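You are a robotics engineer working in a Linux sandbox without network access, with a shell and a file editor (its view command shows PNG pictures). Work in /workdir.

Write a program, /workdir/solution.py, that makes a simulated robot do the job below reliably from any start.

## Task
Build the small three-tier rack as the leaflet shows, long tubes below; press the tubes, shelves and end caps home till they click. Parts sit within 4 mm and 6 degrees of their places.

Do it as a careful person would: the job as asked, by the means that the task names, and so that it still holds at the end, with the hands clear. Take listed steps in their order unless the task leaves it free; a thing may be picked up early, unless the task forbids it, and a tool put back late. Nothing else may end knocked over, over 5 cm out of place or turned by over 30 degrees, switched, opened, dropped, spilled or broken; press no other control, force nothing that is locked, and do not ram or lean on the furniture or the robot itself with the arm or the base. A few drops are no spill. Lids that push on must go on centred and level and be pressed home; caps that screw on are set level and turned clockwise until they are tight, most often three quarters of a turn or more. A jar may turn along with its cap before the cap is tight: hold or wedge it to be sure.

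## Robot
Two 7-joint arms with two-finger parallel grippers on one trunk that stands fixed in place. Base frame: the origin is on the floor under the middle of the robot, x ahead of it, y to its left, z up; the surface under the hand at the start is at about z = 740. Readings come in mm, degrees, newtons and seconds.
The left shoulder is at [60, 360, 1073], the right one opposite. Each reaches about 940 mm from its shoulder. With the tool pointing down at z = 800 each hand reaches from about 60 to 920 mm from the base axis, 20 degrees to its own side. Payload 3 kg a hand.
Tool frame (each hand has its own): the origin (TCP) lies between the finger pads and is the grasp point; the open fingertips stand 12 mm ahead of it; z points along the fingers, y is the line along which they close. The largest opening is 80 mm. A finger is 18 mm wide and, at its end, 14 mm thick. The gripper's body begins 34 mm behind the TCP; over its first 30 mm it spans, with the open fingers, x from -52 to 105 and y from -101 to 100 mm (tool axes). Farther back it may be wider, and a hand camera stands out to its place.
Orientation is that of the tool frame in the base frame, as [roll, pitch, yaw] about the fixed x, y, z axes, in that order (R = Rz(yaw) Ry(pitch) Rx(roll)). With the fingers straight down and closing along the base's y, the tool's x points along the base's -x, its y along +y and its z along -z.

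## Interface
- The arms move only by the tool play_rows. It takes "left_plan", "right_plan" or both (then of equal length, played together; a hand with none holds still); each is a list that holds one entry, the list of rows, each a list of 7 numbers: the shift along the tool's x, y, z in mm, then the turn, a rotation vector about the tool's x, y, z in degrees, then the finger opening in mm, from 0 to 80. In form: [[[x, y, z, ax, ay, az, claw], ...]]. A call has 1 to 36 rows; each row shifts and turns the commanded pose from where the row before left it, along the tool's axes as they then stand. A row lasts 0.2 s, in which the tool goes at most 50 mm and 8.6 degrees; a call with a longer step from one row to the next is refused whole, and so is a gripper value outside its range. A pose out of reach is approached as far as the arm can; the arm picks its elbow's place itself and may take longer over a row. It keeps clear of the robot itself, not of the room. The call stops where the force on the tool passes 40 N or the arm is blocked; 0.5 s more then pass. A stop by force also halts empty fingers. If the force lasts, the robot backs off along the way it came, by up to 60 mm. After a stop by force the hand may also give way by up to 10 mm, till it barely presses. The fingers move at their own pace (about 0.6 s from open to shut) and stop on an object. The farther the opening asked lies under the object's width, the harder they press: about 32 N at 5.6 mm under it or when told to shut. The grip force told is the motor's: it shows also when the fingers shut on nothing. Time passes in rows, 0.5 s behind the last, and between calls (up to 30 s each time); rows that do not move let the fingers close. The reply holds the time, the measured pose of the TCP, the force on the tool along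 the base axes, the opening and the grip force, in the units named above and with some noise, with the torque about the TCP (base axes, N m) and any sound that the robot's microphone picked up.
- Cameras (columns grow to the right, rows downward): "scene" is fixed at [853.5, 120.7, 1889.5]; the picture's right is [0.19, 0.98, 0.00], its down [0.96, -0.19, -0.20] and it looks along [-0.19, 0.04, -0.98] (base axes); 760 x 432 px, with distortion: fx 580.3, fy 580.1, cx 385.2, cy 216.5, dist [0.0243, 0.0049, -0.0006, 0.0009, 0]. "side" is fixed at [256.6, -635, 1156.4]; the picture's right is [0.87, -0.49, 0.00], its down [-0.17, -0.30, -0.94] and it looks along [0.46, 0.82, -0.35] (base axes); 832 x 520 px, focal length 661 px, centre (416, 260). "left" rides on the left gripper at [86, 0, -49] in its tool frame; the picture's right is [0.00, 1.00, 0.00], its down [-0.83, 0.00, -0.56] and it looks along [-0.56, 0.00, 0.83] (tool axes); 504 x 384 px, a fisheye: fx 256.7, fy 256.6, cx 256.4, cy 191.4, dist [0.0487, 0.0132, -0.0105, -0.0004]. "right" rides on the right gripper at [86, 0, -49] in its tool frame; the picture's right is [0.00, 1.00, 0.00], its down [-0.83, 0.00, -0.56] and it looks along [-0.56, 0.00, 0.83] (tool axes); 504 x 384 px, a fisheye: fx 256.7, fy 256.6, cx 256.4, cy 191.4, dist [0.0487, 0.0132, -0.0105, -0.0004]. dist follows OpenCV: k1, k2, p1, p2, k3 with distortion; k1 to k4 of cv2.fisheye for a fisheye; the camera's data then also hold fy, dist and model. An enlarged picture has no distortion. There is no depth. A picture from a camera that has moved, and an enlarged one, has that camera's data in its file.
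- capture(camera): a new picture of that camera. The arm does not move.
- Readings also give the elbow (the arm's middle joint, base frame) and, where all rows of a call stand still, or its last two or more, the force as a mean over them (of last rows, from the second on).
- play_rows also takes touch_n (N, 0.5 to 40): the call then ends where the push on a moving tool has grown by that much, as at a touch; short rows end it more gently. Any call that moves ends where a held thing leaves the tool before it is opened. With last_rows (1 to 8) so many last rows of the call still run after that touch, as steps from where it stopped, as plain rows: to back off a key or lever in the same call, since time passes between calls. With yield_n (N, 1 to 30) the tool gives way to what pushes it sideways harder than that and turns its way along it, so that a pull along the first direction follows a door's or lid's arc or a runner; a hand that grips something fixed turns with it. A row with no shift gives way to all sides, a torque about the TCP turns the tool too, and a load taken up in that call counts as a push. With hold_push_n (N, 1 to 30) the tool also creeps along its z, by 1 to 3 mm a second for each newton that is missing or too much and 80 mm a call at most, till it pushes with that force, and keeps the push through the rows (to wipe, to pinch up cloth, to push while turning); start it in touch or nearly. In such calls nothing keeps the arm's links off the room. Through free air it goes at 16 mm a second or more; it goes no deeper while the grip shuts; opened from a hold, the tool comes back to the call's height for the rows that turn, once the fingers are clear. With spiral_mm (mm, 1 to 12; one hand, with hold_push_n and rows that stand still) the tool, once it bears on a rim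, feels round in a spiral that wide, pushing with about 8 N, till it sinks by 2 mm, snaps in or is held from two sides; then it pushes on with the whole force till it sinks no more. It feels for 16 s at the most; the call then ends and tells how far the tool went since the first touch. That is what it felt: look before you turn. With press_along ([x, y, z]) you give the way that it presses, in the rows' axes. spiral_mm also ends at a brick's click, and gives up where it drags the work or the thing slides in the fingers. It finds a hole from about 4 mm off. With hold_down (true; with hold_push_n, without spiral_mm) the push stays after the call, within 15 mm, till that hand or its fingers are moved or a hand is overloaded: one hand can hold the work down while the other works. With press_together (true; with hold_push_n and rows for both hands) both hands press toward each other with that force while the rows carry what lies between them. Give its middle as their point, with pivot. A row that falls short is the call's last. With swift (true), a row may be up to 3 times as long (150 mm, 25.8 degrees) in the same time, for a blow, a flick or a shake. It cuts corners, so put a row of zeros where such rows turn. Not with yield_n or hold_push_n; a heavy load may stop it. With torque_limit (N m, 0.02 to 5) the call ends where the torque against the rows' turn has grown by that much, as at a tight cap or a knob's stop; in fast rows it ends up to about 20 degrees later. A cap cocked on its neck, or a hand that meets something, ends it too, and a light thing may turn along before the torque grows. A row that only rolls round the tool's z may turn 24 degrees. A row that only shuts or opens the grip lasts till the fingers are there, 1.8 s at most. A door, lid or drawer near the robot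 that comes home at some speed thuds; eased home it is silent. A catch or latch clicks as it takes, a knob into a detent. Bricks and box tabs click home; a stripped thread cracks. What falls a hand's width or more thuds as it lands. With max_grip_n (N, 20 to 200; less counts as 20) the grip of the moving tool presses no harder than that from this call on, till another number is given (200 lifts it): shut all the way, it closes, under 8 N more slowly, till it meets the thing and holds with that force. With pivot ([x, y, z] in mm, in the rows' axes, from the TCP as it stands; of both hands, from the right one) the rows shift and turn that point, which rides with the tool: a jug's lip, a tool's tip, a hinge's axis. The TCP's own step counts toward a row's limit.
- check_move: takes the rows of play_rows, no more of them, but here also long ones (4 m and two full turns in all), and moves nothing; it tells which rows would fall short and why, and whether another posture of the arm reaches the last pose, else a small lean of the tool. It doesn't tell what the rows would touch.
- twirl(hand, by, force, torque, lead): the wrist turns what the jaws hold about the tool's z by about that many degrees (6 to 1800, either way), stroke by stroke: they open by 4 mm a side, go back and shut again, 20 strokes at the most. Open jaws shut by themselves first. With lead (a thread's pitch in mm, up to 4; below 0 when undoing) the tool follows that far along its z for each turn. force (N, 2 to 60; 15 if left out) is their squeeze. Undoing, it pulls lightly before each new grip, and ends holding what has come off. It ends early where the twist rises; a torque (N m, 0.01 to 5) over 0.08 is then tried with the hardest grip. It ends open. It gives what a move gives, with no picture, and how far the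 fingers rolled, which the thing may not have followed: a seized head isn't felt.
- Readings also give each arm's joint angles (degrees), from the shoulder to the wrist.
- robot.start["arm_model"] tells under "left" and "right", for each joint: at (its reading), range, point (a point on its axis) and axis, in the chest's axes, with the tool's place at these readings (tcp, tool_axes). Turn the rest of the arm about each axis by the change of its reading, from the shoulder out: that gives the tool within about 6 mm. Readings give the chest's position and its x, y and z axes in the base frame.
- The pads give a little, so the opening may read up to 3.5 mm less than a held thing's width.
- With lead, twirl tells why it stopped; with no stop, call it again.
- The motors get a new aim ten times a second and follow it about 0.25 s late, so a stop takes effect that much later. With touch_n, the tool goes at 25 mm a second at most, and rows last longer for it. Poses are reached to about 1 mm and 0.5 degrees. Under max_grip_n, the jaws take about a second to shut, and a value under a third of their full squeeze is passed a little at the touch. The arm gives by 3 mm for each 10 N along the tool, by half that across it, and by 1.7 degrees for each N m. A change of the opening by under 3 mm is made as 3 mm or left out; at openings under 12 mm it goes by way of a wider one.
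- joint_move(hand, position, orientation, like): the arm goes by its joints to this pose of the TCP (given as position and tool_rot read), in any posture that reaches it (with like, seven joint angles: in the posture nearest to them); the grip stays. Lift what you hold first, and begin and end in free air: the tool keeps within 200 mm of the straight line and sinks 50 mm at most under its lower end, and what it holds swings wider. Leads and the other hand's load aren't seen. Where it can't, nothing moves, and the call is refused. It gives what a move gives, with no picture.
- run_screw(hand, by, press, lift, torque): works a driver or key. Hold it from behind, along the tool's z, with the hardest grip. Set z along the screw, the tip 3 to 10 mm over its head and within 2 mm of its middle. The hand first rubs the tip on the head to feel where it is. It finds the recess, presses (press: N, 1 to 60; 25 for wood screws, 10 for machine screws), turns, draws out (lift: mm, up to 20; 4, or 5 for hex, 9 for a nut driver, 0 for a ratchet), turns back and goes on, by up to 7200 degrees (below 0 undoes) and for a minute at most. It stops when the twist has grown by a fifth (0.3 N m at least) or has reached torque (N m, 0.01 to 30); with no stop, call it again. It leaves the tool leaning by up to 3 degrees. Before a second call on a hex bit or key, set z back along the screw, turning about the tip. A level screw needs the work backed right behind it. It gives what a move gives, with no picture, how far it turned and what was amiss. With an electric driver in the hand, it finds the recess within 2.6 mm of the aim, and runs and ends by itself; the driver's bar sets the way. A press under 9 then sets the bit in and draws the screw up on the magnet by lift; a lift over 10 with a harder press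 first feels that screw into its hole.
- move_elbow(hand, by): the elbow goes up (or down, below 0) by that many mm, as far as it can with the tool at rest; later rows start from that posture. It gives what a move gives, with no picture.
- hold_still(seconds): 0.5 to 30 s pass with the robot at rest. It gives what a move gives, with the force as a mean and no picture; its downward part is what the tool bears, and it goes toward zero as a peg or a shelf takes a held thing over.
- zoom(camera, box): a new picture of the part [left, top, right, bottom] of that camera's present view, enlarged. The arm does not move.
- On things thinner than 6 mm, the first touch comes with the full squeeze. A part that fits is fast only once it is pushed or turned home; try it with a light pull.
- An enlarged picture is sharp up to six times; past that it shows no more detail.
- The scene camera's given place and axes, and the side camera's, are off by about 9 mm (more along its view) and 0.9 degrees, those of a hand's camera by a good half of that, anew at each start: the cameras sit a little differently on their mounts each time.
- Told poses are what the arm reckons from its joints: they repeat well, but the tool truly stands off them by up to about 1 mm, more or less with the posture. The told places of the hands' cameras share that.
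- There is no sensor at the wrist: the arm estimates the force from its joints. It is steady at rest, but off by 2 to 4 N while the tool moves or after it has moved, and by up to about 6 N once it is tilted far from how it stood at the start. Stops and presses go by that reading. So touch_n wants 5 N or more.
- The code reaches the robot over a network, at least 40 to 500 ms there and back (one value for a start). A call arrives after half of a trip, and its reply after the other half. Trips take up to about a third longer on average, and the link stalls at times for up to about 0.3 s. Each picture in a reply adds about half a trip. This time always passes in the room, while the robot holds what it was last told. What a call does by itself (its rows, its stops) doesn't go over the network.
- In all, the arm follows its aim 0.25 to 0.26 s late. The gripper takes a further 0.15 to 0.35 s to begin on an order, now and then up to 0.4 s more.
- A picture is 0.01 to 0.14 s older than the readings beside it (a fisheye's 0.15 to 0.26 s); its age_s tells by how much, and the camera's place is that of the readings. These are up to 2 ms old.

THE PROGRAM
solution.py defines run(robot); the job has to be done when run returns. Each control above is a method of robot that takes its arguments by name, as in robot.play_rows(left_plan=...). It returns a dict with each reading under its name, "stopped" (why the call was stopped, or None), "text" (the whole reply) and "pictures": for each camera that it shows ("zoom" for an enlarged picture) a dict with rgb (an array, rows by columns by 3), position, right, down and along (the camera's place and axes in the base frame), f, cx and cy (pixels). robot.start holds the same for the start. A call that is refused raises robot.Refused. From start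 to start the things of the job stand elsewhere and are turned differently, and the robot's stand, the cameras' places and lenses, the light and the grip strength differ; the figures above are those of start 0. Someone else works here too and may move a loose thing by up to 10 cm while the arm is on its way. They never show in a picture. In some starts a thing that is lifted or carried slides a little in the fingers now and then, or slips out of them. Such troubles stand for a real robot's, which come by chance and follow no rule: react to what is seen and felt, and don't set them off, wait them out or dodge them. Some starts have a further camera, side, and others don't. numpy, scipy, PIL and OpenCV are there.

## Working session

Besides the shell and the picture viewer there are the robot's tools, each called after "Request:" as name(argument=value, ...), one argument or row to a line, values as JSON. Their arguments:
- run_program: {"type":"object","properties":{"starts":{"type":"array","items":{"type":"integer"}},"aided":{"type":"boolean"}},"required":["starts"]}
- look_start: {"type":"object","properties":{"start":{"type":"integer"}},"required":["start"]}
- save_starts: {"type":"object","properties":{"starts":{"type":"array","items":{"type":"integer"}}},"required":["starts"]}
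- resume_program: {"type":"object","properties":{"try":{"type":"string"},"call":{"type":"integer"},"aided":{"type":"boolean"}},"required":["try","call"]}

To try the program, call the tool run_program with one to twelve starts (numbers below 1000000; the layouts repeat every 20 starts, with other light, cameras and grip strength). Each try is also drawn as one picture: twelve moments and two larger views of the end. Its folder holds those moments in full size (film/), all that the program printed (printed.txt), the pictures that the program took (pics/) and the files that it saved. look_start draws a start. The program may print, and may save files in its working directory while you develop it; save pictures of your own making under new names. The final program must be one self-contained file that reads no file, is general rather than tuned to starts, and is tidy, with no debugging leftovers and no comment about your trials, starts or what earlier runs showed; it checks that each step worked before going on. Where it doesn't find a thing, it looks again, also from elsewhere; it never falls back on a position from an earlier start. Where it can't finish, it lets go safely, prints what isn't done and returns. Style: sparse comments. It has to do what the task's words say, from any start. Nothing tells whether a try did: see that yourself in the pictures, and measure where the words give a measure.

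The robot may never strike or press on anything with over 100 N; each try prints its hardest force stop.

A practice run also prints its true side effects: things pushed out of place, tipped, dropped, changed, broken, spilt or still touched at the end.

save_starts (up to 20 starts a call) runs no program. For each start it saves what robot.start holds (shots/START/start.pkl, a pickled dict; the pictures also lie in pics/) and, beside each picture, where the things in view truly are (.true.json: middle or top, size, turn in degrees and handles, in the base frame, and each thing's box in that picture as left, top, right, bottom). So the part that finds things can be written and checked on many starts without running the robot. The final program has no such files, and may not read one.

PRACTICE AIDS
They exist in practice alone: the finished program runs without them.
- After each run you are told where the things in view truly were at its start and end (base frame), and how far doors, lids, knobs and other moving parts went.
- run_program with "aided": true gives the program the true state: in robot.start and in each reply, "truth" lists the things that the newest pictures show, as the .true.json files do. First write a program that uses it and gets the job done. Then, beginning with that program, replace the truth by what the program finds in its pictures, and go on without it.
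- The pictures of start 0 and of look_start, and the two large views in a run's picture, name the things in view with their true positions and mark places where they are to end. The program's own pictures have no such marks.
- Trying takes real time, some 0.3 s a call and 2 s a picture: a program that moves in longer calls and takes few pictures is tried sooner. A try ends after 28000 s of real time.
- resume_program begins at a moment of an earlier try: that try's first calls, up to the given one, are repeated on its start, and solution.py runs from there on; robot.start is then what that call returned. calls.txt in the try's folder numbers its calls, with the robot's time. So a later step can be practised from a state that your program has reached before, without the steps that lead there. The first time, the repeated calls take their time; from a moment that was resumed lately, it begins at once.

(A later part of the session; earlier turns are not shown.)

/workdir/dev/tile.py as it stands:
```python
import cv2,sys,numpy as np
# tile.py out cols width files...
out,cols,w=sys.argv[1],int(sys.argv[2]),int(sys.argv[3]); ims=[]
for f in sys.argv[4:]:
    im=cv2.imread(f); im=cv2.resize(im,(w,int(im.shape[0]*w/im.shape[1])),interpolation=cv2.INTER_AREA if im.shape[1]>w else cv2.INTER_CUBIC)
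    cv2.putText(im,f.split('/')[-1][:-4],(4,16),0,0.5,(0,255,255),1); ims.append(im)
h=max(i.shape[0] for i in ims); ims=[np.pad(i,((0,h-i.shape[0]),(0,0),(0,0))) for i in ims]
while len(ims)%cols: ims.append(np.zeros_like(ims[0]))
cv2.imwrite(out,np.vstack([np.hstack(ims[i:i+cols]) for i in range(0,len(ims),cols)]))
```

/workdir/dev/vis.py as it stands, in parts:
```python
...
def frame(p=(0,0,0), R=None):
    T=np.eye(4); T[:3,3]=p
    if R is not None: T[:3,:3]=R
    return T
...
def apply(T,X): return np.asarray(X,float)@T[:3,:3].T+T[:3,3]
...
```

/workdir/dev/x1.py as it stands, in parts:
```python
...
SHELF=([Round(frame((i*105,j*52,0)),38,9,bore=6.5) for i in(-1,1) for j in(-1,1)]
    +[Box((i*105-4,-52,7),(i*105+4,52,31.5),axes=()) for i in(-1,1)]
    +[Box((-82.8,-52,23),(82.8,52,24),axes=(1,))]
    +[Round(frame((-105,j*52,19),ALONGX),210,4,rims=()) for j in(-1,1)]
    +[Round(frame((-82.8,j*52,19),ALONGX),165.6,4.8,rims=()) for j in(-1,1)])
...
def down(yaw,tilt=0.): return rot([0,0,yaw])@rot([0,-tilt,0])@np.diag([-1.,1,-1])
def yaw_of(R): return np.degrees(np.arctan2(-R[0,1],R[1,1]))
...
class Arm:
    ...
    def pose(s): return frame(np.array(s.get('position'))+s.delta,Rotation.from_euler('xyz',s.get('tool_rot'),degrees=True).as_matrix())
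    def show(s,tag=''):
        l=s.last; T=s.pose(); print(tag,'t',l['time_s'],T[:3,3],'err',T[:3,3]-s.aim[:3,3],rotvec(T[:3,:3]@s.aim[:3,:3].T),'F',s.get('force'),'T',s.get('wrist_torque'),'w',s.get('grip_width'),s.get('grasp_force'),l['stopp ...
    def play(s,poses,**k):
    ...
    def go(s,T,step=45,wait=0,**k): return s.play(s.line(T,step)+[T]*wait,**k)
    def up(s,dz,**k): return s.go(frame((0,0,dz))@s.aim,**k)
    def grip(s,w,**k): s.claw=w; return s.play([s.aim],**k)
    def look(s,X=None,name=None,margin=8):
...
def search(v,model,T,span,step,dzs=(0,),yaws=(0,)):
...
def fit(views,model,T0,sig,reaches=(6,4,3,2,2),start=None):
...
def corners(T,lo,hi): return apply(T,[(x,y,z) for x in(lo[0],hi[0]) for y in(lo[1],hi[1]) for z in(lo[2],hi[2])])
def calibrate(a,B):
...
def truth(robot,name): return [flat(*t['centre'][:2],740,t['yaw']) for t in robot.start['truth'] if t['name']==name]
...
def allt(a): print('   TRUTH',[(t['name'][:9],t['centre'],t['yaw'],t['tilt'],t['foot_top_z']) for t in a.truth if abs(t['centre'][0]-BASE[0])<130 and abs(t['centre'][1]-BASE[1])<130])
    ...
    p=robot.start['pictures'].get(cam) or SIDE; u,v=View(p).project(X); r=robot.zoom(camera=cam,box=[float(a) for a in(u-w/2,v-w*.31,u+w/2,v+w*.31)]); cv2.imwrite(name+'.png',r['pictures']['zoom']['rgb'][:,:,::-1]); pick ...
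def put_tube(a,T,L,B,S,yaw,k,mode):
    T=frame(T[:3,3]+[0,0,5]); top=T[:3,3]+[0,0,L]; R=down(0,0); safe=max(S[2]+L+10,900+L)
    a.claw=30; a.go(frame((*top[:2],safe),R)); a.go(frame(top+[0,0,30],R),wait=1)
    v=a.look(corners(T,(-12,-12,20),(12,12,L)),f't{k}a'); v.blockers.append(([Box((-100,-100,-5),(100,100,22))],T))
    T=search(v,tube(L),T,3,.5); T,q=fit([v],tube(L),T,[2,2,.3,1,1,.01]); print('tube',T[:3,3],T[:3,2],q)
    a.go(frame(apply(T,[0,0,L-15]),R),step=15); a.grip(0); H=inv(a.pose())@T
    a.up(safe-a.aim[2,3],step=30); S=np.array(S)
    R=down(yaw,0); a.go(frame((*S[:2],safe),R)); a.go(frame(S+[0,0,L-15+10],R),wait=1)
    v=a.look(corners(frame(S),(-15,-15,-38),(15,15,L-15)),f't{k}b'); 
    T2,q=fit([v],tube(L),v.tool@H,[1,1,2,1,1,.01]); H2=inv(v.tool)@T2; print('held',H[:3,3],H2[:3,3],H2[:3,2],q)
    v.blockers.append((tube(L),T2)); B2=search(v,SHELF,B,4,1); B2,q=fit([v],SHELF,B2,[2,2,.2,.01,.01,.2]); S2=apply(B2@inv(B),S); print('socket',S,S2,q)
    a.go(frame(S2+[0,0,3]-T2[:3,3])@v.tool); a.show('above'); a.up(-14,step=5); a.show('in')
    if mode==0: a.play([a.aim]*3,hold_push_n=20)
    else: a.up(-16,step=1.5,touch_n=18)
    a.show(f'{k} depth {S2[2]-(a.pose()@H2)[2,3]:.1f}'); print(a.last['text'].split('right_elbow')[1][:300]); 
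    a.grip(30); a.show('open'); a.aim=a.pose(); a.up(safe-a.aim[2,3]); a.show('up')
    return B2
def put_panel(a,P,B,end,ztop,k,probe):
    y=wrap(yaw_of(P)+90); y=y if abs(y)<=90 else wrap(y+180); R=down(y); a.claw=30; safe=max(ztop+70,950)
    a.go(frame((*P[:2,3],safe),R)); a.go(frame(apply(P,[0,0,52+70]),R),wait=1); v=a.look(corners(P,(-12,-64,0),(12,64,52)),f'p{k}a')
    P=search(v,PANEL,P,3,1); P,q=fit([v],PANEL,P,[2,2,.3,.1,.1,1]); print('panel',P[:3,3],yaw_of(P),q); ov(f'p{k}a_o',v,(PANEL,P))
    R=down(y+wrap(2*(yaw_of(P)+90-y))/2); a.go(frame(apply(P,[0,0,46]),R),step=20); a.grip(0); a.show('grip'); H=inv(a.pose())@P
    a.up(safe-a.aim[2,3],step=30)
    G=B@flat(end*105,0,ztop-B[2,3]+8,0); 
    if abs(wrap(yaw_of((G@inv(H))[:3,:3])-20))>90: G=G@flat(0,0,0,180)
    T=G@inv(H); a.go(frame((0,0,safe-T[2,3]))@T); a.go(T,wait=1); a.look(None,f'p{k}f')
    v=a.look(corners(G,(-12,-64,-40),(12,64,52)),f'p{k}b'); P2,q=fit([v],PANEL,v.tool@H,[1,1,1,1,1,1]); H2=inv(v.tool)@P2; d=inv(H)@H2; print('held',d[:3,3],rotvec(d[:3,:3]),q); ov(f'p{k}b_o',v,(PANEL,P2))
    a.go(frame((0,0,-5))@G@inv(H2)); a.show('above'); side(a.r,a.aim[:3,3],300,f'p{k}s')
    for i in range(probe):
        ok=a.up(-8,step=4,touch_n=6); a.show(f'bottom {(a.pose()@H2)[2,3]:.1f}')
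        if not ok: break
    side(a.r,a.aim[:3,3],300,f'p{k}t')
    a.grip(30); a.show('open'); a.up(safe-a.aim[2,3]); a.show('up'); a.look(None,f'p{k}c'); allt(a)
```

Request:
run_program(
  starts=[15],
  aided=true,
)

```text
start 15: the program ran to its end; ended at 166 s after 120 calls; force stops 0; side effects: none; picture: runs/008_start15/film.png
truly, at the start (base frame, mm): black rack shelf middle [526.0, 177.0, 759.0], turned 100.0 degrees; stiff side panel middle [329.0, -155.0, 766.0], turned -180.0 degrees; stiff side panel middle [407.0, -20.0, 766.0], turned 126.0 degrees; stiff side panel middle [448.0, -144.0, 766.0], turned 114.0 degrees; stiff side panel middle [511.0, -23.0, 766.0], turned -6.0 degrees; long rack tube middle [709.0, -143.0, 807.0], turned -111.0 degrees; long rack tube middle [692.0, -188.0, 807.0], turned -111.0 degrees; long rack tube middle [675.0, -233.0, 807.0], turned -111.0 degrees; long rack tube middle [658.0, -278.0, 807.0], turned -111.0 degrees; blue rack shelf middle [724.0, 464.0, 759.0], turned 89.0 degrees; short rack tube middle [665.0, -126.0, 790.0], turned -111.0 degrees; short rack tube middle [647.0, -171.0, 790.0], turned -111.0 degrees; short rack tube middle [630.0, -216.0, 790.0], turned -111.0 degrees; short rack tube middle [613.0, -260.0, 790.0], turned -111.0 degrees; red rack shelf middle [428.0, 462.0, 759.0], turned -92.0 degrees; end cap middle [394.0, 270.0, 750.0], turned -19.0 degrees
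truly, at the end (base frame, mm): black rack shelf middle [528.0, 176.0, 759.0], turned 99.0 degrees; stiff side panel middle [329.0, -155.0, 766.0], turned -180.0 degrees; stiff side panel middle [545.0, 73.0, 804.0], turned 99.0 degrees; stiff side panel middle [448.0, -144.0, 766.0], turned 114.0 degrees; stiff side panel middle [511.0, 281.0, 804.0], turned -81.0 degrees; long rack tube middle [636.0, 276.0, 745.0], turned -80.0 degrees; long rack tube middle [459.0, 271.0, 827.0], turned -81.0 degrees; long rack tube middle [596.0, 81.0, 827.0], turned -81.0 degrees; long rack tube middle [494.0, 64.0, 827.0], turned -81.0 degrees; blue rack shelf middle [724.0, 464.0, 759.0], turned 89.0 degrees; short rack tube middle [662.0, -128.0, 790.0], turned -111.0 degrees; short rack tube middle [645.0, -173.0, 790.0], turned -111.0 degrees; short rack tube middle [627.0, -218.0, 790.0], turned -111.0 degrees; short rack tube middle [610.0, -262.0, 790.0], turned -111.0 degrees; red rack shelf middle [428.0, 462.0, 759.0], turned -92.0 degrees; end cap middle [394.0, 270.0, 750.0], turned -19.0 degrees
6 0.7027621269226074
grip t 148.4 [406.88 -22.07 785.75] err [-0.05 -0.53  0.11] [-0.15 -0.04 -0.08] F [-1.4, -0.1, 0.5] T [-0.09, -0.01, 0.09] w 2.5 33.4  
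held [-0.94 -0.14  0.11] [ 0.01  0.02 -0.15] 0.6661635637283325
above t 156.0 [544.75  71.83 938.7 ] err [0.35 0.21 0.34] [-0.14 -0.04  0.13] F [-0.7, -0.8, 0.2] T [0.06, 0.01, 0.11] w 2.5 33.1  
bottom 884.2 t 157.4 [544.55  71.63 930.3 ] err [ 0.1   0.01 -0.04] [-0.12  0.05  0.03] F [-1.8, 0.7, 1.0] T [-0.04, -0.11, 0.01] w 2.5 32.7  
bottom 876.3 t 158.5 [544.75  71.83 922.4 ] err [0.21 0.15 0.04] [-0.1   0.04  0.02] F [-1.6, 0.1, -0.1] T [-0.07, 0.09, 0.11] w 2.5 33.2  
bottom 868.4 t 159.6 [544.75  71.73 914.5 ] err [0.15 0.03 0.1 ] [-0.08  0.03  0.02] F [-2.2, -0.4, 0.2] T [0.02, -0.25, 0.01] w 2.5 33.3  
bottom 860.2 t 160.7 [544.75  71.83 906.3 ] err [ 0.1   0.09 -0.07] [-0.06  0.02  0.01] F [-0.9, 0.1, -0.5] T [-0.18, -0.06, -0.1] w 2.5 33.0  
bottom 852.3 t 161.8 [544.75  71.83 898.4 ] err [0.07 0.07 0.02] [-0.05  0.02  0.01] F [-1.1, 1.2, -0.2] T [-0.13, 0.03, 0.15] w 2.5 32.7  
bottom 843.8 t 162.9 [544.15  72.03 889.9 ] err [-0.37  0.19 -0.34] [-0.03 -0.06  0.09] F [-0.5, 0.0, -0.4] T [-0.02, -0.09, -0.12] w 2.5 32.7  
open t 164.6 [544.45  71.83 890.1 ] err [-0.05 -0.01 -0.09] [-0.04  0.03 -0.01] F [-0.7, 0.1, -0.2] T [0.03, -0.07, -0.08] w 29.5 0.0  
up t 165.6 [544.35  71.23 959.2 ] err [-0.1  -0.43  0.14] [-0.02 -0.06 -0.01] F [0.5, 1.7, -0.3] T [-0.21, 0.0, 0.02] w 29.5 0.1  
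   TRUTH [('black rac', [528.0, 176.0, 759.0], 99.0, 0, [740.0, 778.0]), ('stiff sid', [545.0, 73.0, 804.0], 99.0, 0, [778.0, 830.0]), ('stiff sid', [511.0, 281.0, 804.0], -81.0, 0, [778.0, 830.0]), ('long rack', [636.0, 276.0, 745.0], -80.0, 90, [740.0, 751.0]), ('long rack', [459.0, 271.0, 827.0], -81.0, 0, [764.0, 889.0]), ('long rack', [596.0, 81.0, 827.0], -81.0, 0, [764.0, 889.0]), ('long rack', [494.0, 64.0, 827.0], -81.0, 0, [764.0, 889.0])]
E [[0.9999817791740725, 0.0002762815603674024, 0.006030338991792309, -0.9297652436358445], [-0.0003117283096586436, 0.9999826762856481, 0.005877920895500391, 1.9729514240214026], [-0.006028610562765446, -0.005879693622307518, 0.9999645419001568, -5.104490969106163], [0.0, 0.0, 0.0, 1.0]] B [[-0.1599578869683804, -0.9871230910065751, 0.0012155649860687474, 528.0978748072923], [0.9871234877726501, -0.15995666925246824, 0.0010410807917853588, 174.9299982821048], [-0.0008332371627432563, 0.0013664418322798496, 0.9999987192754546, 739.4154094471344], [0.0, 0.0, 0.0, 1.0]]
```

```bash
cd /workdir; R=runs/008_start15; sed 's/ T \[[^]]*\]//' $R/printed.txt | grep -v "^$\|^chest\|^: \[\|joints allow" | cut -c1-175 | sed -n 5,72p; python3 dev/tile.py v/a.png 3 504 $R/t0a.png $R/t0b.png $R/base.png $R/p0a_o.png $R/p0f.png $R/p0b_o.png $R/p0s.png $R/p0t.png $R/p0c.png
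```

```text
cal 0.864264965057373 [-1.8  -0.1  -0.34]
   [-0.44  1.95 -5.19 -0.35  0.22  0.03 -1.59 -0.17 -0.36  0.03  0.07 -0.63] 0.20932587713773426
cal 0.8481982946395874 [-1.32 -0.17 -0.5 ]
   [-0.93  1.97 -5.1  -0.34  0.35 -0.02 -1.59 -0.16 -0.48  0.08  0.05 -0.52] 0.22725652110032807
[526.44 175.46 739.52] 99.47640452687648
tube [ 709.21 -143.64  744.98] [-0.  0.  1.] 0.5773003101348877
held [  0.16   0.14 109.77] [  0.01  -0.38 109.77] [-0.  0. -1.] 0.7939459681510925
socket [560.48 287.63 777.36] [559.61 287.9  777.37] 0.8156733512878418
above t 34.0 [568.11 263.55 890.65] err [  6.   -16.87   0.36] [-0.   -0.   -1.52] F [-1.7, 0.1, -0.8] w 9.3 32.5  
in t 35.3 [568.21 263.35 875.85] err [  4.27 -11.95  -0.31] [-0.   -0.   -1.22] F [-0.3, -0.8, 1.1] w 9.3 33.1  
0 depth 13.2 t 36.6 [569.31 264.55 873.95] err [  5.37 -10.75  -2.21] [ 0.22 -0.23 -1.22] F [-0.8, -2.2, 15.2] w 9.3 32.9  
open t 38.4 [569.41 264.45 873.85] err [ 3.83 -7.59 -1.62] [ 0.18 -0.18 -0.97] F [-0.6, -0.8, 0.3] w 30.3 0.0  
up t 39.8 [567.81 263.15 947.55] err [ -1.12  -0.91 -54.21] [-0.07  0.14 -0.  ] F [-1.4, -0.7, 0.0] w 30.3 0.1  
tube [ 692.05 -188.8   744.94] [0. 0. 1.] 0.7071816325187683
held [ 0.89 -0.16 91.36] [ 0.4  -0.12 91.38] [-0.01 -0.   -1.  ] 0.9814727902412415
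socket [457.02 270.81 777.51] [457.49 270.12 777.41] 0.8285356760025024
above t 55.5 [458.51 270.59 862.9 ] err [ 0.62 -0.08 -6.22] [ 0.11 -0.03 -0.08] F [-1.1, -1.7, -0.2] w 9.3 33.1  
in t 56.8 [458.51 270.89 855.8 ] err [0.62 0.22 0.68] [ 0.11 -0.03  0.02] F [-2.9, -2.5, 10.9] w 9.3 33.4  
STOP t 59.3 [458.61 271.69 855.1 ] err [ 0.72  1.02 15.98] [ 0.41 -0.55 -0.08] F [-2.1, 0.3, 1.1] w 9.3 32.5 stopped in row 9 (right hand): the force on the tool changed by as
1 depth 13.7 t 59.3 [458.61 271.69 855.1 ] err [0. 0. 0.] [0. 0. 0.] F [-2.1, 0.3, 1.1] w 9.3 32.5 stopped in row 9 (right hand): the force on the tool changed by as much as w
heard: snap
stopped in row 9 (right hand): the force on the tool changed by as much as was asked; the command
open t 60.5 [457.71 270.59 855.1 ] err [-0.63 -0.77  0.  ] [-0.28  0.49  0.  ] F [-1.0, -0.8, 1.8] w 30.3 0.0  
up t 62.0 [ 458.21  270.19 1025.2 ] err [ 0.35 -0.28  0.14] [0. 0. 0.] F [-1.3, -0.1, -0.3] w 30.3 0.1  
tube [ 671.89 -235.92  745.01] [-0.  0.  1.] 0.6037957668304443
held [  0.71  -0.29 109.99] [  0.51  -0.37 109.99] [-0. -0. -1.] 0.962651789188385
socket [594.92  80.31 777.44] [596.59  81.1  777.46] 0.8312135934829712
above t 76.9 [597.02  81.55 890.25] err [ 0.07 -0.27 -0.14] [-0.  0.  0.] F [0.5, -1.4, 0.4] w 9.3 33.3  
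in t 78.2 [597.12  81.65 875.65] err [ 0.12 -0.12 -0.52] [-0.  0.  0.] F [0.2, -0.7, 0.4] w 9.3 33.0  
2 depth 13.1 t 79.5 [598.52  82.65 874.35] err [ 1.52  0.88 -1.82] [ 0.19 -0.12 -0.1 ] F [-1.5, -3.3, 17.5] w 9.3 33.0  {'heard': 'snap'}
heard: snap
open t 81.3 [598.62  82.55 874.35] err [ 1.13  0.55 -1.27] [ 0.26 -0.13 -0.08] F [0.4, -0.6, -0.3] w 30.3 0.2  
up t 82.8 [ 596.92   83.05 1014.05] err [-1.19  0.35 -7.66] [-0.4   0.05 -0.  ] F [-0.9, -0.7, -0.1] w 30.3 0.2  
tube [ 654.59 -280.81  744.92] [-0.  0.  1.] 0.641871988773346
held [ -0.57   0.05 107.68] [ -0.6   -0.31 107.68] [ 0. -0. -1.] 0.844283938407898
socket [494.    64.08 777.6 ] [493.74  63.87 777.51] 0.7454145550727844
above t 97.2 [492.43  63.35 887.25] err [-0.4  -0.16 -0.66] [-0.    0.   -0.08] F [0.0, 1.0, 0.5] w 9.3 32.9  
in t 98.5 [492.93  63.15 873.55] err [ 0.07 -0.25 -0.25] [-0.    0.   -0.06] F [-1.1, 1.6, 1.4] w 9.3 33.0  
STOP t 100.8 [493.53  64.35 872.25] err [ 0.67  0.95 14.45] [ 0.1  -0.17 -0.06] F [-1.2, 0.8, 0.8] w 9.3 33.1 stopped in row 8 (right hand): the force on the tool changed by a
3 depth 12.9 t 100.8 [493.53  64.35 872.25] err [0. 0. 0.] [0. 0. 0.] F [-1.2, 0.8, 0.8] w 9.3 33.1 stopped in row 8 (right hand): the force on the tool changed by as much as 
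heard: snap
stopped in row 8 (right hand): the force on the tool changed by as much as was asked; the command
open t 102.2 [493.33  63.45 871.95] err [-0.14 -0.63 -0.21] [-0.04  0.07  0.  ] F [-1.7, 0.2, 0.1] w 30.3 0.1  
up t 103.7 [ 492.03   63.85 1024.85] err [-0.91  0.28 -0.1 ] [ 0.04 -0.07 -0.  ] F [-0.7, 0.5, 0.9] w 30.3 0.0  
[528.1  174.93 739.42] 99.20438982746356 0.7944061160087585
   TRUTH [('black rac', [528.0, 176.0, 759.0], 99.0, 0, [740.0, 778.0]), ('long rack', [636.0, 276.0, 745.0], -80.0, 90, [740.0, 751.0]), ('long rack', [459.0, 271.0, 827.0], 
panel [511.44 -24.56 739.63] -5.747039755211772 0.6725388169288635
grip t 112.4 [511.49 -24.4  785.7 ] err [-0.11  0.02  0.03] [-0.12  0.08 -0.03] F [0.6, 0.1, -0.4] w 2.5 33.0  
held [ 0.38 -0.11 -0.21] [-0.04  0.04 -0.3 ] 0.6503802537918091
above t 119.6 [511.58 279.78 938.45] err [-0.07  0.4   0.18] [ 0.02 -0.07 -0.12] F [-1.2, 1.3, -0.2] w 2.5 33.6  
bottom 883.5 t 121.0 [510.98 279.08 929.75] err [-0.47 -0.21 -0.36] [ 0.01 -0.06 -0.1 ] F [0.0, 1.4, -0.9] w 2.5 33.1  
bottom 875.8 t 122.1 [511.38 279.28 922.05] err [-0.05 -0.01 -0.04] [ 0.01 -0.05 -0.08] F [-0.3, 1.0, -1.4] w 2.5 33.2  
bottom 868.2 t 123.2 [511.38 279.08 914.45] err [-0.03 -0.15  0.25] [ 0.01 -0.04 -0.06] F [-0.2, 0.4, 0.1] w 2.5 32.7  
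bottom 860.3 t 124.3 [511.28 279.48 906.55] err [-0.09  0.18  0.25] [ 0.01 -0.03 -0.05] F [-1.8, 0.2, 1.1] w 2.5 32.6  
bottom 851.7 t 125.4 [511.28 279.28 897.95] err [-0.07 -0.02 -0.25] [ 0.01 -0.02 -0.04] F [-0.7, 0.1, 1.1] w 2.5 33.1  
bottom 844.2 t 126.5 [511.28 279.48 890.45] err [-0.05  0.13  0.18] [ 0.   -0.02 -0.03] F [-1.0, -1.7, 0.8] w 2.5 32.7  
bottom 835.9 t 127.6 [511.18 279.58 882.15] err [-0.1   0.16 -0.09] [ 0.   -0.01 -0.03] F [-0.9, 0.4, 0.9] w 2.5 32.9  
bottom 828.3 t 128.7 [511.28 279.58 874.55] err [-0.    0.11  0.22] [ 0.   -0.01 -0.02] F [-0.8, -1.6, 0.3] w 2.5 33.0  
bottom 820.0 t 129.8 [511.08 279.58 866.25] err [-0.14  0.08 -0.06] [ 0.   -0.01 -0.02] F [0.2, 0.8, 0.1] w 2.5 33.1  
bottom 812.3 t 130.9 [511.08 279.58 858.55] err [-0.1   0.05  0.17] [ 0.   -0.01 -0.01] F [-0.3, -1.0, 0.6] w 2.5 33.3  
bottom 804.6 t 132.0 [511.08 279.58 850.85] err [-0.07  0.04  0.33] [ 0.   -0.01 -0.01] F [-1.1, -0.6, -0.2] w 2.5 32.9  
bottom 795.6 t 133.1 [510.78 279.38 841.85] err [-0.26 -0.11 -0.47] [ 0.   -0.   -0.01] F [-1.7, 0.3, 0.1] w 2.5 33.4  
bottom 788.6 t 134.2 [511.18 279.78 834.85] err [0.1  0.2  0.37] [ 0.   -0.   -0.01] F [-2.4, 0.0, -0.4] w 2.5 32.8  
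bottom 780.7 t 135.3 [511.18 279.58 826.95] err [0.07 0.   0.33] [ 0.   -0.   -0.01] F [-1.8, -1.2, 0.7] w 2.5 33.3  
STOP t 136.6 [511.28 280.18 824.05] err [0.17 0.6  5.43] [ 0.   -0.   -0.01] F [-2.0, -0.5, 0.7] w 2.5 32.7 stopped in row 2 (right hand): the force on the tool changed by as 
bottom 777.8 t 136.6 [511.28 280.18 824.05] err [0. 0. 0.] [0. 0. 0.] F [-2.0, -0.5, 0.7] w 2.5 32.7 stopped in row 2 (right hand): the force on the tool changed by as much as
open t 138.2 [511.18 280.08 824.05] err [-0.07 -0.07  0.  ] [0. 0. 0.] F [-2.1, -0.8, 0.1] w 29.5 0.1  
up t 139.5 [511.28 279.68 959.45] err [ 0.02 -0.33  0.31] [0. 0. 0.] F [-1.1, -0.1, -0.7] w 29.5 0.2  
```

View /workdir/v/a.png

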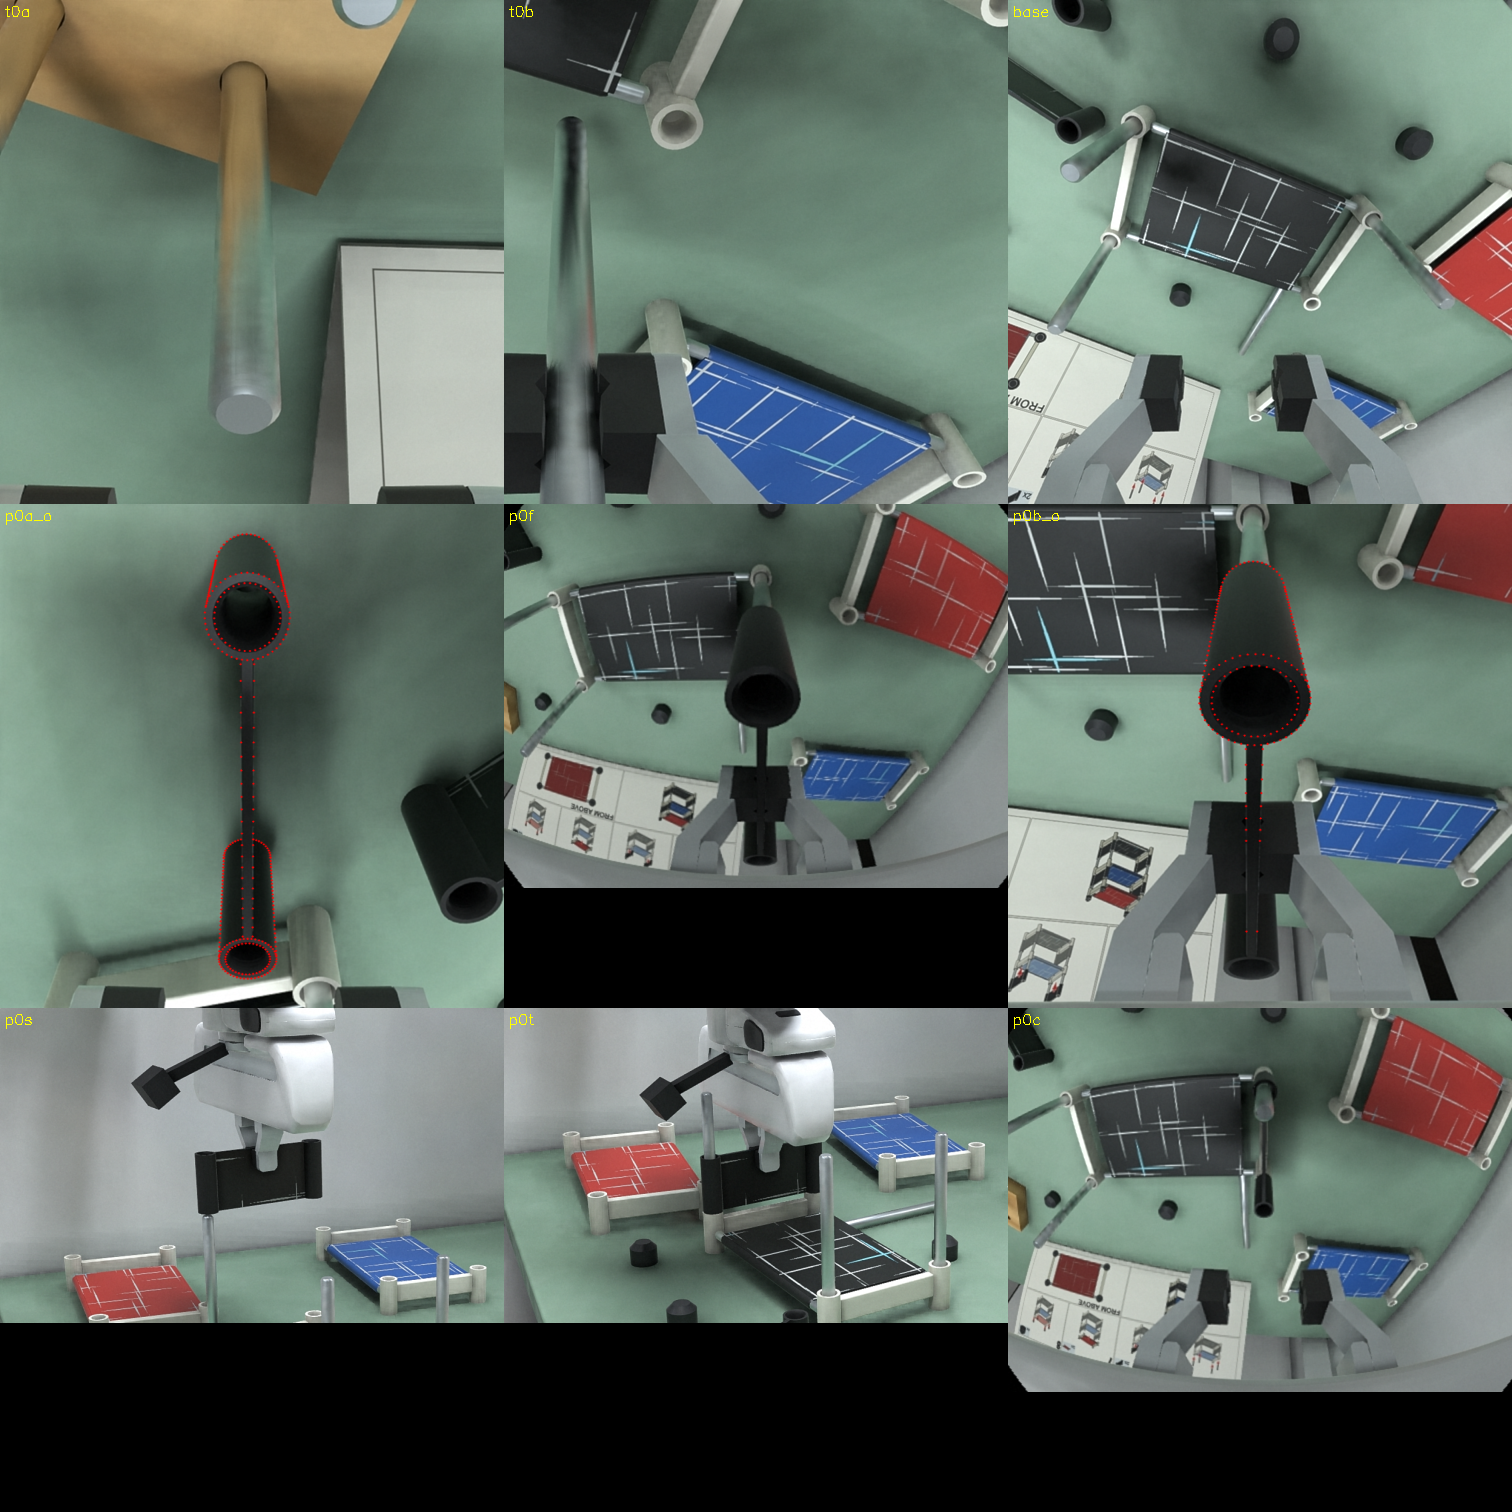

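```bash
cd /workdir; grep -m1 "^stopped in row" runs/008_start15/printed.txt; python3 - <<'E'
s=open('dev/x1.py').read()
s=s.replace("def put_tube(a,T,L,B,S,yaw,k,mode):","def put_tube(a,T,L,B,S,yaw,k,mode,tilt=0,yaw0=0):").replace("top=T[:3,3]+[0,0,L]; R=down(0,0)","top=T[:3,3]+[0,0,L]; R=down(yaw0,tilt)").replace("R=down(yaw,0); a.go(frame((*S[:2],safe),R))","R=down(yaw,tilt); a.go(frame((*S[:2],safe),R))")
s=s.replace("""    if mode==0: a.play([a.aim]*3,hold_push_n=20)
    else: a.up(-16,step=1.5,touch_n=18)""","""    a.up(-18,step=1.5,touch_n=19)""").replace("print(a.last['text'].split('right_elbow')[1][:300]); ","")
s=s.replace("a.show('above'); a.up(-14,step=5); a.show('in')","a.show('above'); a.up(-14,step=5)").replace("a.grip(30); a.show('open'); a.aim=a.pose(); a.up(safe-a.aim[2,3]); a.show('up')","a.grip(30); a.aim=a.pose(); a.up(safe-a.aim[2,3])")
s=s.replace("for i in range(probe):\n        ok=a.up(-8,step=4,touch_n=6)","for i in range(probe):\n        ok=a.up(-60,step=4,touch_n=6)")
open('dev/x1.py','w').write(s)
E
cat > dev/e5.py <<'E'
def run(robot):
    L,a=Arm(robot,'left'),Arm(robot,'right')
    B=calibrate(L,truth(robot,'black rack shelf')[0]); print(B[:3,3],yaw_of(B))
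    L.go(frame((450,520,1100),down(0)))
    B=calibrate(a,truth(robot,'black rack shelf')[0]); print(B[:3,3],yaw_of(B))
    for k,T in enumerate(truth(robot,'long rack tube')):
        B=put_tube(a,T,125,B,apply(B,[(105,-52,38),(105,52,38),(-105,-52,38),(-105,52,38)][k]),[50,215,30,30][k],k,1,[25,-20,0,0][k],[0,190,0,0][k])
    a.go(frame(B[:3,3]+[-30,-30,230],down(30)),wait=1); v=a.look(corners(B,(-114,-61,0),(114,61,150)),'base'); B=search(v,SHELF,B,4,1); B,q=fit([v],SHELF,B,[2,2,.2,.01,.01,.5]); print(B[:3,3],yaw_of(B),q); allt(a)
    Ps=truth(robot,'stiff side panel')
    put_panel(a,Ps[3],B,1,889,0,2)
    put_panel(a,Ps[1],B,-1,889,1,2)
    a.go(frame((400,-200,1050),down(0))); a.look(); 
    print('STATE',dict(EL=L.E.tolist(),ER=a.E.tolist(),B=B.tolist(),dL=L.delta.tolist(),dR=a.delta.tolist()))
E
cat dev/vis.py dev/x1.py dev/e5.py > solution.py
```

```text
stopped in row 9 (right hand): the force on the tool changed by as much as was asked; the command
```

Request:
run_program(
  starts=[15],
  aided=true,
)

```text
start 15: the program ran to its end; ended at 181 s after 113 calls; force stops 0; side effects: none; picture: runs/009_start15/film.png
truly, at the start (base frame, mm): black rack shelf middle [526.0, 177.0, 759.0], turned 100.0 degrees; stiff side panel middle [329.0, -155.0, 766.0], turned -180.0 degrees; stiff side panel middle [407.0, -20.0, 766.0], turned 126.0 degrees; stiff side panel middle [448.0, -144.0, 766.0], turned 114.0 degrees; stiff side panel middle [511.0, -23.0, 766.0], turned -6.0 degrees; long rack tube middle [709.0, -143.0, 807.0], turned -111.0 degrees; long rack tube middle [692.0, -188.0, 807.0], turned -111.0 degrees; long rack tube middle [675.0, -233.0, 807.0], turned -111.0 degrees; long rack tube middle [658.0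, -278.0, 807.0], turned -111.0 degrees; blue rack shelf middle [724.0, 464.0, 759.0], turned 89.0 degrees; short rack tube middle [665.0, -126.0, 790.0], turned -111.0 degrees; short rack tube middle [647.0, -171.0, 790.0], turned -111.0 degrees; short rack tube middle [630.0, -216.0, 790.0], turned -111.0 degrees; short rack tube middle [613.0, -260.0, 790.0], turned -111.0 degrees; red rack shelf middle [428.0, 462.0, 759.0], turned -92.0 degrees; end cap middle [394.0, 270.0, 750.0], turned -19.0 degrees
truly, at the end (base frame, mm): black rack shelf middle [524.0, 174.0, 759.0], turned 99.0 degrees; stiff side panel middle [329.0, -155.0, 766.0], turned -180.0 degrees; stiff side panel middle [541.0, 70.0, 804.0], turned 99.0 degrees; stiff side panel middle [448.0, -144.0, 766.0], turned 114.0 degrees; stiff side panel middle [508.0, 279.0, 804.0], turned -81.0 degrees; long rack tube middle [559.0, 286.0, 827.0], turned -61.0 degrees; long rack tube middle [456.0, 270.0, 827.0], turned -87.0 degrees; long rack tube middle [593.0, 79.0, 827.0], turned -81.0 degrees; long rack tube middle [490.0, 62.0, 827.0], turned -81.0 degrees; blue rack shelf middle [724.0, 464.0, 759.0], turned 89.0 degrees; short rack tube middle [665.0, -127.0, 790.0], turned -111.0 degrees; short rack tube middle [648.0, -171.0, 790.0], turned -111.0 degrees; short rack tube middle [630.0, -216.0, 790.0], turned -111.0 degrees; short rack tube middle [613.0, -261.0, 790.0], turned -111.0 degrees; red rack shelf middle [428.0, 462.0, 759.0], turned -92.0 degrees; end cap middle [394.0, 270.0, 750.0], turned -19.0 degrees
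nd): the force on the tool changed by as much as was asked; the commanded pose now lies on the row's line, as far along as the tool got {'stopped in row 11 (right hand)': "the force on the tool changed by as much as was asked; the commanded pose now lies on the row's line, as far along as the tool got"}
bottom 797.9 t 174.9 [541.23  69.64 844.2 ] err [0. 0. 0.] [0. 0. 0.] F [-0.3, -0.5, 0.4] T [-0.13, -0.1, -0.1] w 2.5 33.1 stopped in row 11 (right hand): the force on the tool changed by as much as was asked; the commanded pose now lies on the row's line, as far along as the tool got {'stopped in row 11 (right hand)': "the force on the tool changed by as much as was asked; the commanded pose now lies on the row's line, as far along as the tool got"}
open t 176.3 [540.33  68.94 844.3 ] err [-0.63 -0.49  0.07] [ 0.   -0.   -0.08] F [0.0, 0.7, 0.2] T [-0.12, 0.11, -0.12] w 29.5 0.0  
up t 177.6 [540.63  69.94 959.  ] err [-0.23  0.36  0.  ] [-0.08 -0.01  0.02] F [-1.9, -0.8, -1.9] T [0.13, -0.19, -0.02] w 29.5 0.0  
   TRUTH [('black rac', [524.0, 174.0, 759.0], 99.0, 0, [740.0, 778.0]), ('stiff sid', [541.0, 70.0, 804.0], 99.0, 0, [778.0, 830.0]), ('stiff sid', [508.0, 279.0, 804.0], -81.0, 0, [778.0, 830.0]), ('long rack', [559.0, 286.0, 827.0], -61.0, 0, [764.0, 889.0]), ('long rack', [456.0, 270.0, 827.0], -87.0, 0, [764.0, 889.0]), ('long rack', [593.0, 79.0, 827.0], -81.0, 0, [764.0, 889.0]), ('long rack', [490.0, 62.0, 827.0], -81.0, 0, [764.0, 889.0])]
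STATE {'EL': [[0.9999529592507421, -0.0044747068061694525, 0.008605596125914373, 1.3686425820244341], [0.004415738194486329, 0.9999667258146829, 0.006859192347530647, 0.9335338717811955], [-0.008636002656396437, -0.006820869626483792, 0.9999394457644208, -5.416205290743969], [0.0, 0.0, 0.0, 1.0]], 'ER': [[0.9999730889049687, 0.0011267896336924971, 0.007249262788506697, -1.505605666422771], [-0.00117170878815766, 0.999980123624781, 0.006195115324467254, 2.2271595397642043], [-0.007242138107712312, -0.006203442632046985, 0.999954533333961, -5.287125224628127], [0.0, 0.0, 0.0, 1.0]], 'B': [[-0.1607551078923722, -0.9869937924636786, 0.0010241702381055186, 524.622784471989], [0.9869937425377338, -0.1607538004690173, 0.0012521286374866725, 172.32268214404277], [-0.0010712039344626281, 0.0012121356905178265, 0.9999986916237431, 739.8425553336667], [0.0, 0.0, 0.0, 1.0]], 'dL': [-0.6188500476408194, 0.44481266159536403, -0.13853746168626913], 'dR': [0.47028131184407584, -1.4374110642653477, 0.6005722234398263]}
```

```bash
cd /workdir; R=runs/009_start15; sed -i "s/,l\['stopped'\] or '',{k:v for k,v in l.items() if not k.startswith(('left','right','chest'))/,(l['stopped'] or '')[:48],{k:v for k,v in l.items() if not k.startswith(('left','right','chest','stopped'))/" dev/x1.py; sed 's/ T \[[^]]*\]//; s/stopped in row.*}//' $R/printed.txt | grep -v "^cal\|^STOP\|^open\|^up\|TRUTH\|STATE" | cut -c1-175; tail -3 $R/calls.txt; grep -c . $R/calls.txt;  grep -c snap $R/printed.txt; python3 dev/tile.py v/a.png 3 504 $R/t0a.png $R/t0b.png $R/t1a.png $R/t1b.png $R/p0t.png $R/p1t.png
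```

```text
   [ 0.31  1.8  -4.84 -0.48  0.37  0.38 -2.18 -1.16 -0.53  0.01  0.01 -0.49] 0.29051728102677343
   [ 2.11  0.91 -5.88 -0.48  0.24  0.46 -0.51 -0.05 -0.54  0.01  0.05 -0.68] 0.28648696554507136
   [ 2.1   1.73 -6.51 -0.4   0.3   0.36 -0.4   0.17  0.42  0.03  0.1  -0.54] 0.27595102417150796
   [ 1.37  0.93 -5.42 -0.39  0.49  0.25 -0.41  0.14 -0.95  0.07  0.1  -0.36] 0.3188278862303345
[525.94 176.58 739.05] 99.64338472069318
   [ 0.19  2.14 -4.64 -0.46  0.16  0.15 -1.31 -1.04 -0.55  0.01  0.01 -0.74] 0.21071231875772323
   [-0.11  1.76 -5.21 -0.48  0.1   0.15 -1.75 -0.31 -0.5   0.    0.04 -0.82] 0.22954480188774887
   [-0.41  1.44 -4.4  -0.38  0.14  0.09 -2.02 -0.32 -1.43  0.03  0.12 -0.73] 0.21177413429834369
   [-1.51  2.23 -5.29 -0.36  0.42 -0.07 -2.02 -0.29 -0.32  0.07  0.06 -0.44] 0.28475977026316646
[526.64 175.06 739.68] 99.56378561639941
tube [ 709.48 -144.09  744.97] [-0. -0.  1.] 0.7275131940841675
held [ 46.55   0.48 100.16] [ 46.41  -0.29 100.24] [-0.42 -0.01 -0.91] 0.9165409803390503
socket [560.51 287.29 777.51] [560.52 287.8  777.52] 0.7691964507102966
above t 49.3 [559.88 287.53 891.4 ] err [-0.34 -0.18  0.29] [ 0.06 -0.05  0.  ] F [-0.8, 1.2, 1.2] w 9.3 32.6  
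0 depth 14.0 t 53.9 [561.08 288.93 874.  ] err [0. 0. 0.] [0. 0. 0.] F [-0.8, 0.5, 1.2] w 9.3 32.9 
tube [ 692.95 -189.16  745.03] [-0.  0.  1.] 0.5662204027175903
held [-37.13   0.37 102.09] [-37.31  -0.12 102.28] [ 0.34 -0.01 -0.94] 0.5347849130630493
socket [457.96 270.53 777.64] [456.32 269.19 777.66] 0.8372284770011902
above t 74.5 [456.05 268.7  890.76] err [-0.46  0.17  0.86] [0.02 0.11 0.03] F [-0.5, -0.6, -0.7] w 9.3 33.2  
1 depth 13.7 t 78.7 [456.05 269.6  872.86] err [0. 0. 0.] [0. 0. 0.] F [-1.8, -0.5, 1.8] w 9.3 33.1 
tube [ 675.13 -234.58  744.98] [-0. -0.  1.] 0.6262408494949341
held [ -0.69   0.14 109.42] [ -1.    -0.52 109.42] [ 0. -0. -1.] 0.9416761994361877
socket [593.54  79.22 777.76] [593.87  78.16 777.77] 0.7932468056678772
above t 99.4 [591.79  78.19 890.45] err [-0.48  0.01  0.19] [-0. -0.  0.] F [-1.1, -0.6, -0.1] w 9.3 33.0  
2 depth 13.6 t 103.2 [593.29  78.59 873.55] err [0. 0. 0.] [0. 0. 0.] F [-0.8, -1.7, 0.3] w 9.3 33.0 
tube [ 657.6  -279.1   744.98] [-0. -0.  1.] 0.6946048736572266
held [ -0.18   0.22 109.67] [ -0.02  -0.5  109.68] [ 0. -0. -1.] 0.7904338240623474
socket [491.29  61.04 777.89] [489.43  60.77 777.89] 0.738893449306488
above t 120.5 [489.83  61.15 890.5 ] err [ 0.17 -0.05 -0.06] [-0.04  0.07  0.  ] F [-0.5, 0.4, 1.7] w 9.3 33.1  
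3 depth 13.8 t 124.3 [490.13  61.55 873.8 ] err [0. 0. 0.] [0. 0. 0.] F [-1.1, 0.5, 1.1] w 9.3 33.4 
[524.62 172.32 739.84] 99.25065904736564 0.7783796191215515
panel [511.92 -24.54 739.87] -5.681790321051148 0.6266075372695923
grip t 135.9 [511.69 -24.85 786.05] err [-0.18 -0.25  0.07] [-0.05  0.13 -0.2 ] F [-2.5, 0.2, -0.3] w 2.6 32.8  
held [ 0.35  0.38 -0.08] [-0.03  0.14 -0.24] 0.6449138522148132
above t 143.2 [506.91 276.56 937.85] err [-0.14 -0.13 -0.21] [ 0.18  0.02 -0.06] F [-1.0, -0.8, 0.9] w 2.5 32.5  
bottom 831.7 t 147.2 [506.91 276.46 877.95] err [-0.09 -0.16 -0.08] [ 0.15 -0.06 -0.04] F [-1.0, -0.8, 0.0] w 2.5 33.0  
bottom 797.7 t 150.1 [507.41 277.16 843.95] err [0. 0. 0.] [0. 0. 0.] F [-0.2, 0.1, 1.1] w 2.5 32.9 
panel [407.28 -21.2  739.87] 125.52976883086096 0.7230319380760193
grip t 161.9 [406.92 -22.17 786.25] err [-0.21 -0.5   0.17] [ 0.03  0.18 -0.02] F [-0.9, 0.5, -0.3] w 2.5 33.2  
held [-0.93 -0.16  0.12] [ 0.09 -0.3   0.09] 0.6692813038825989
above t 168.0 [540.73  69.84 938.4 ] err [0.15 0.34 0.02] [0.02 0.2  0.14] F [-1.0, -1.0, -0.9] w 2.5 33.0  
bottom 832.4 t 172.0 [541.13  68.94 878.7 ] err [ 0.38 -0.39  0.22] [0.1  0.17 0.11] F [-0.7, -0.5, 1.1] w 2.5 33.0  
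bottom 797.9 t 174.9 [541.23  69.64 844.2 ] err [0. 0. 0.] [0. 0. 0.] F [-0.3, -0.5, 0.4] w 2.5 33.1 
111 177.8 s capture
112 180.2 s play_rows
113 180.3 s capture
113
8
```

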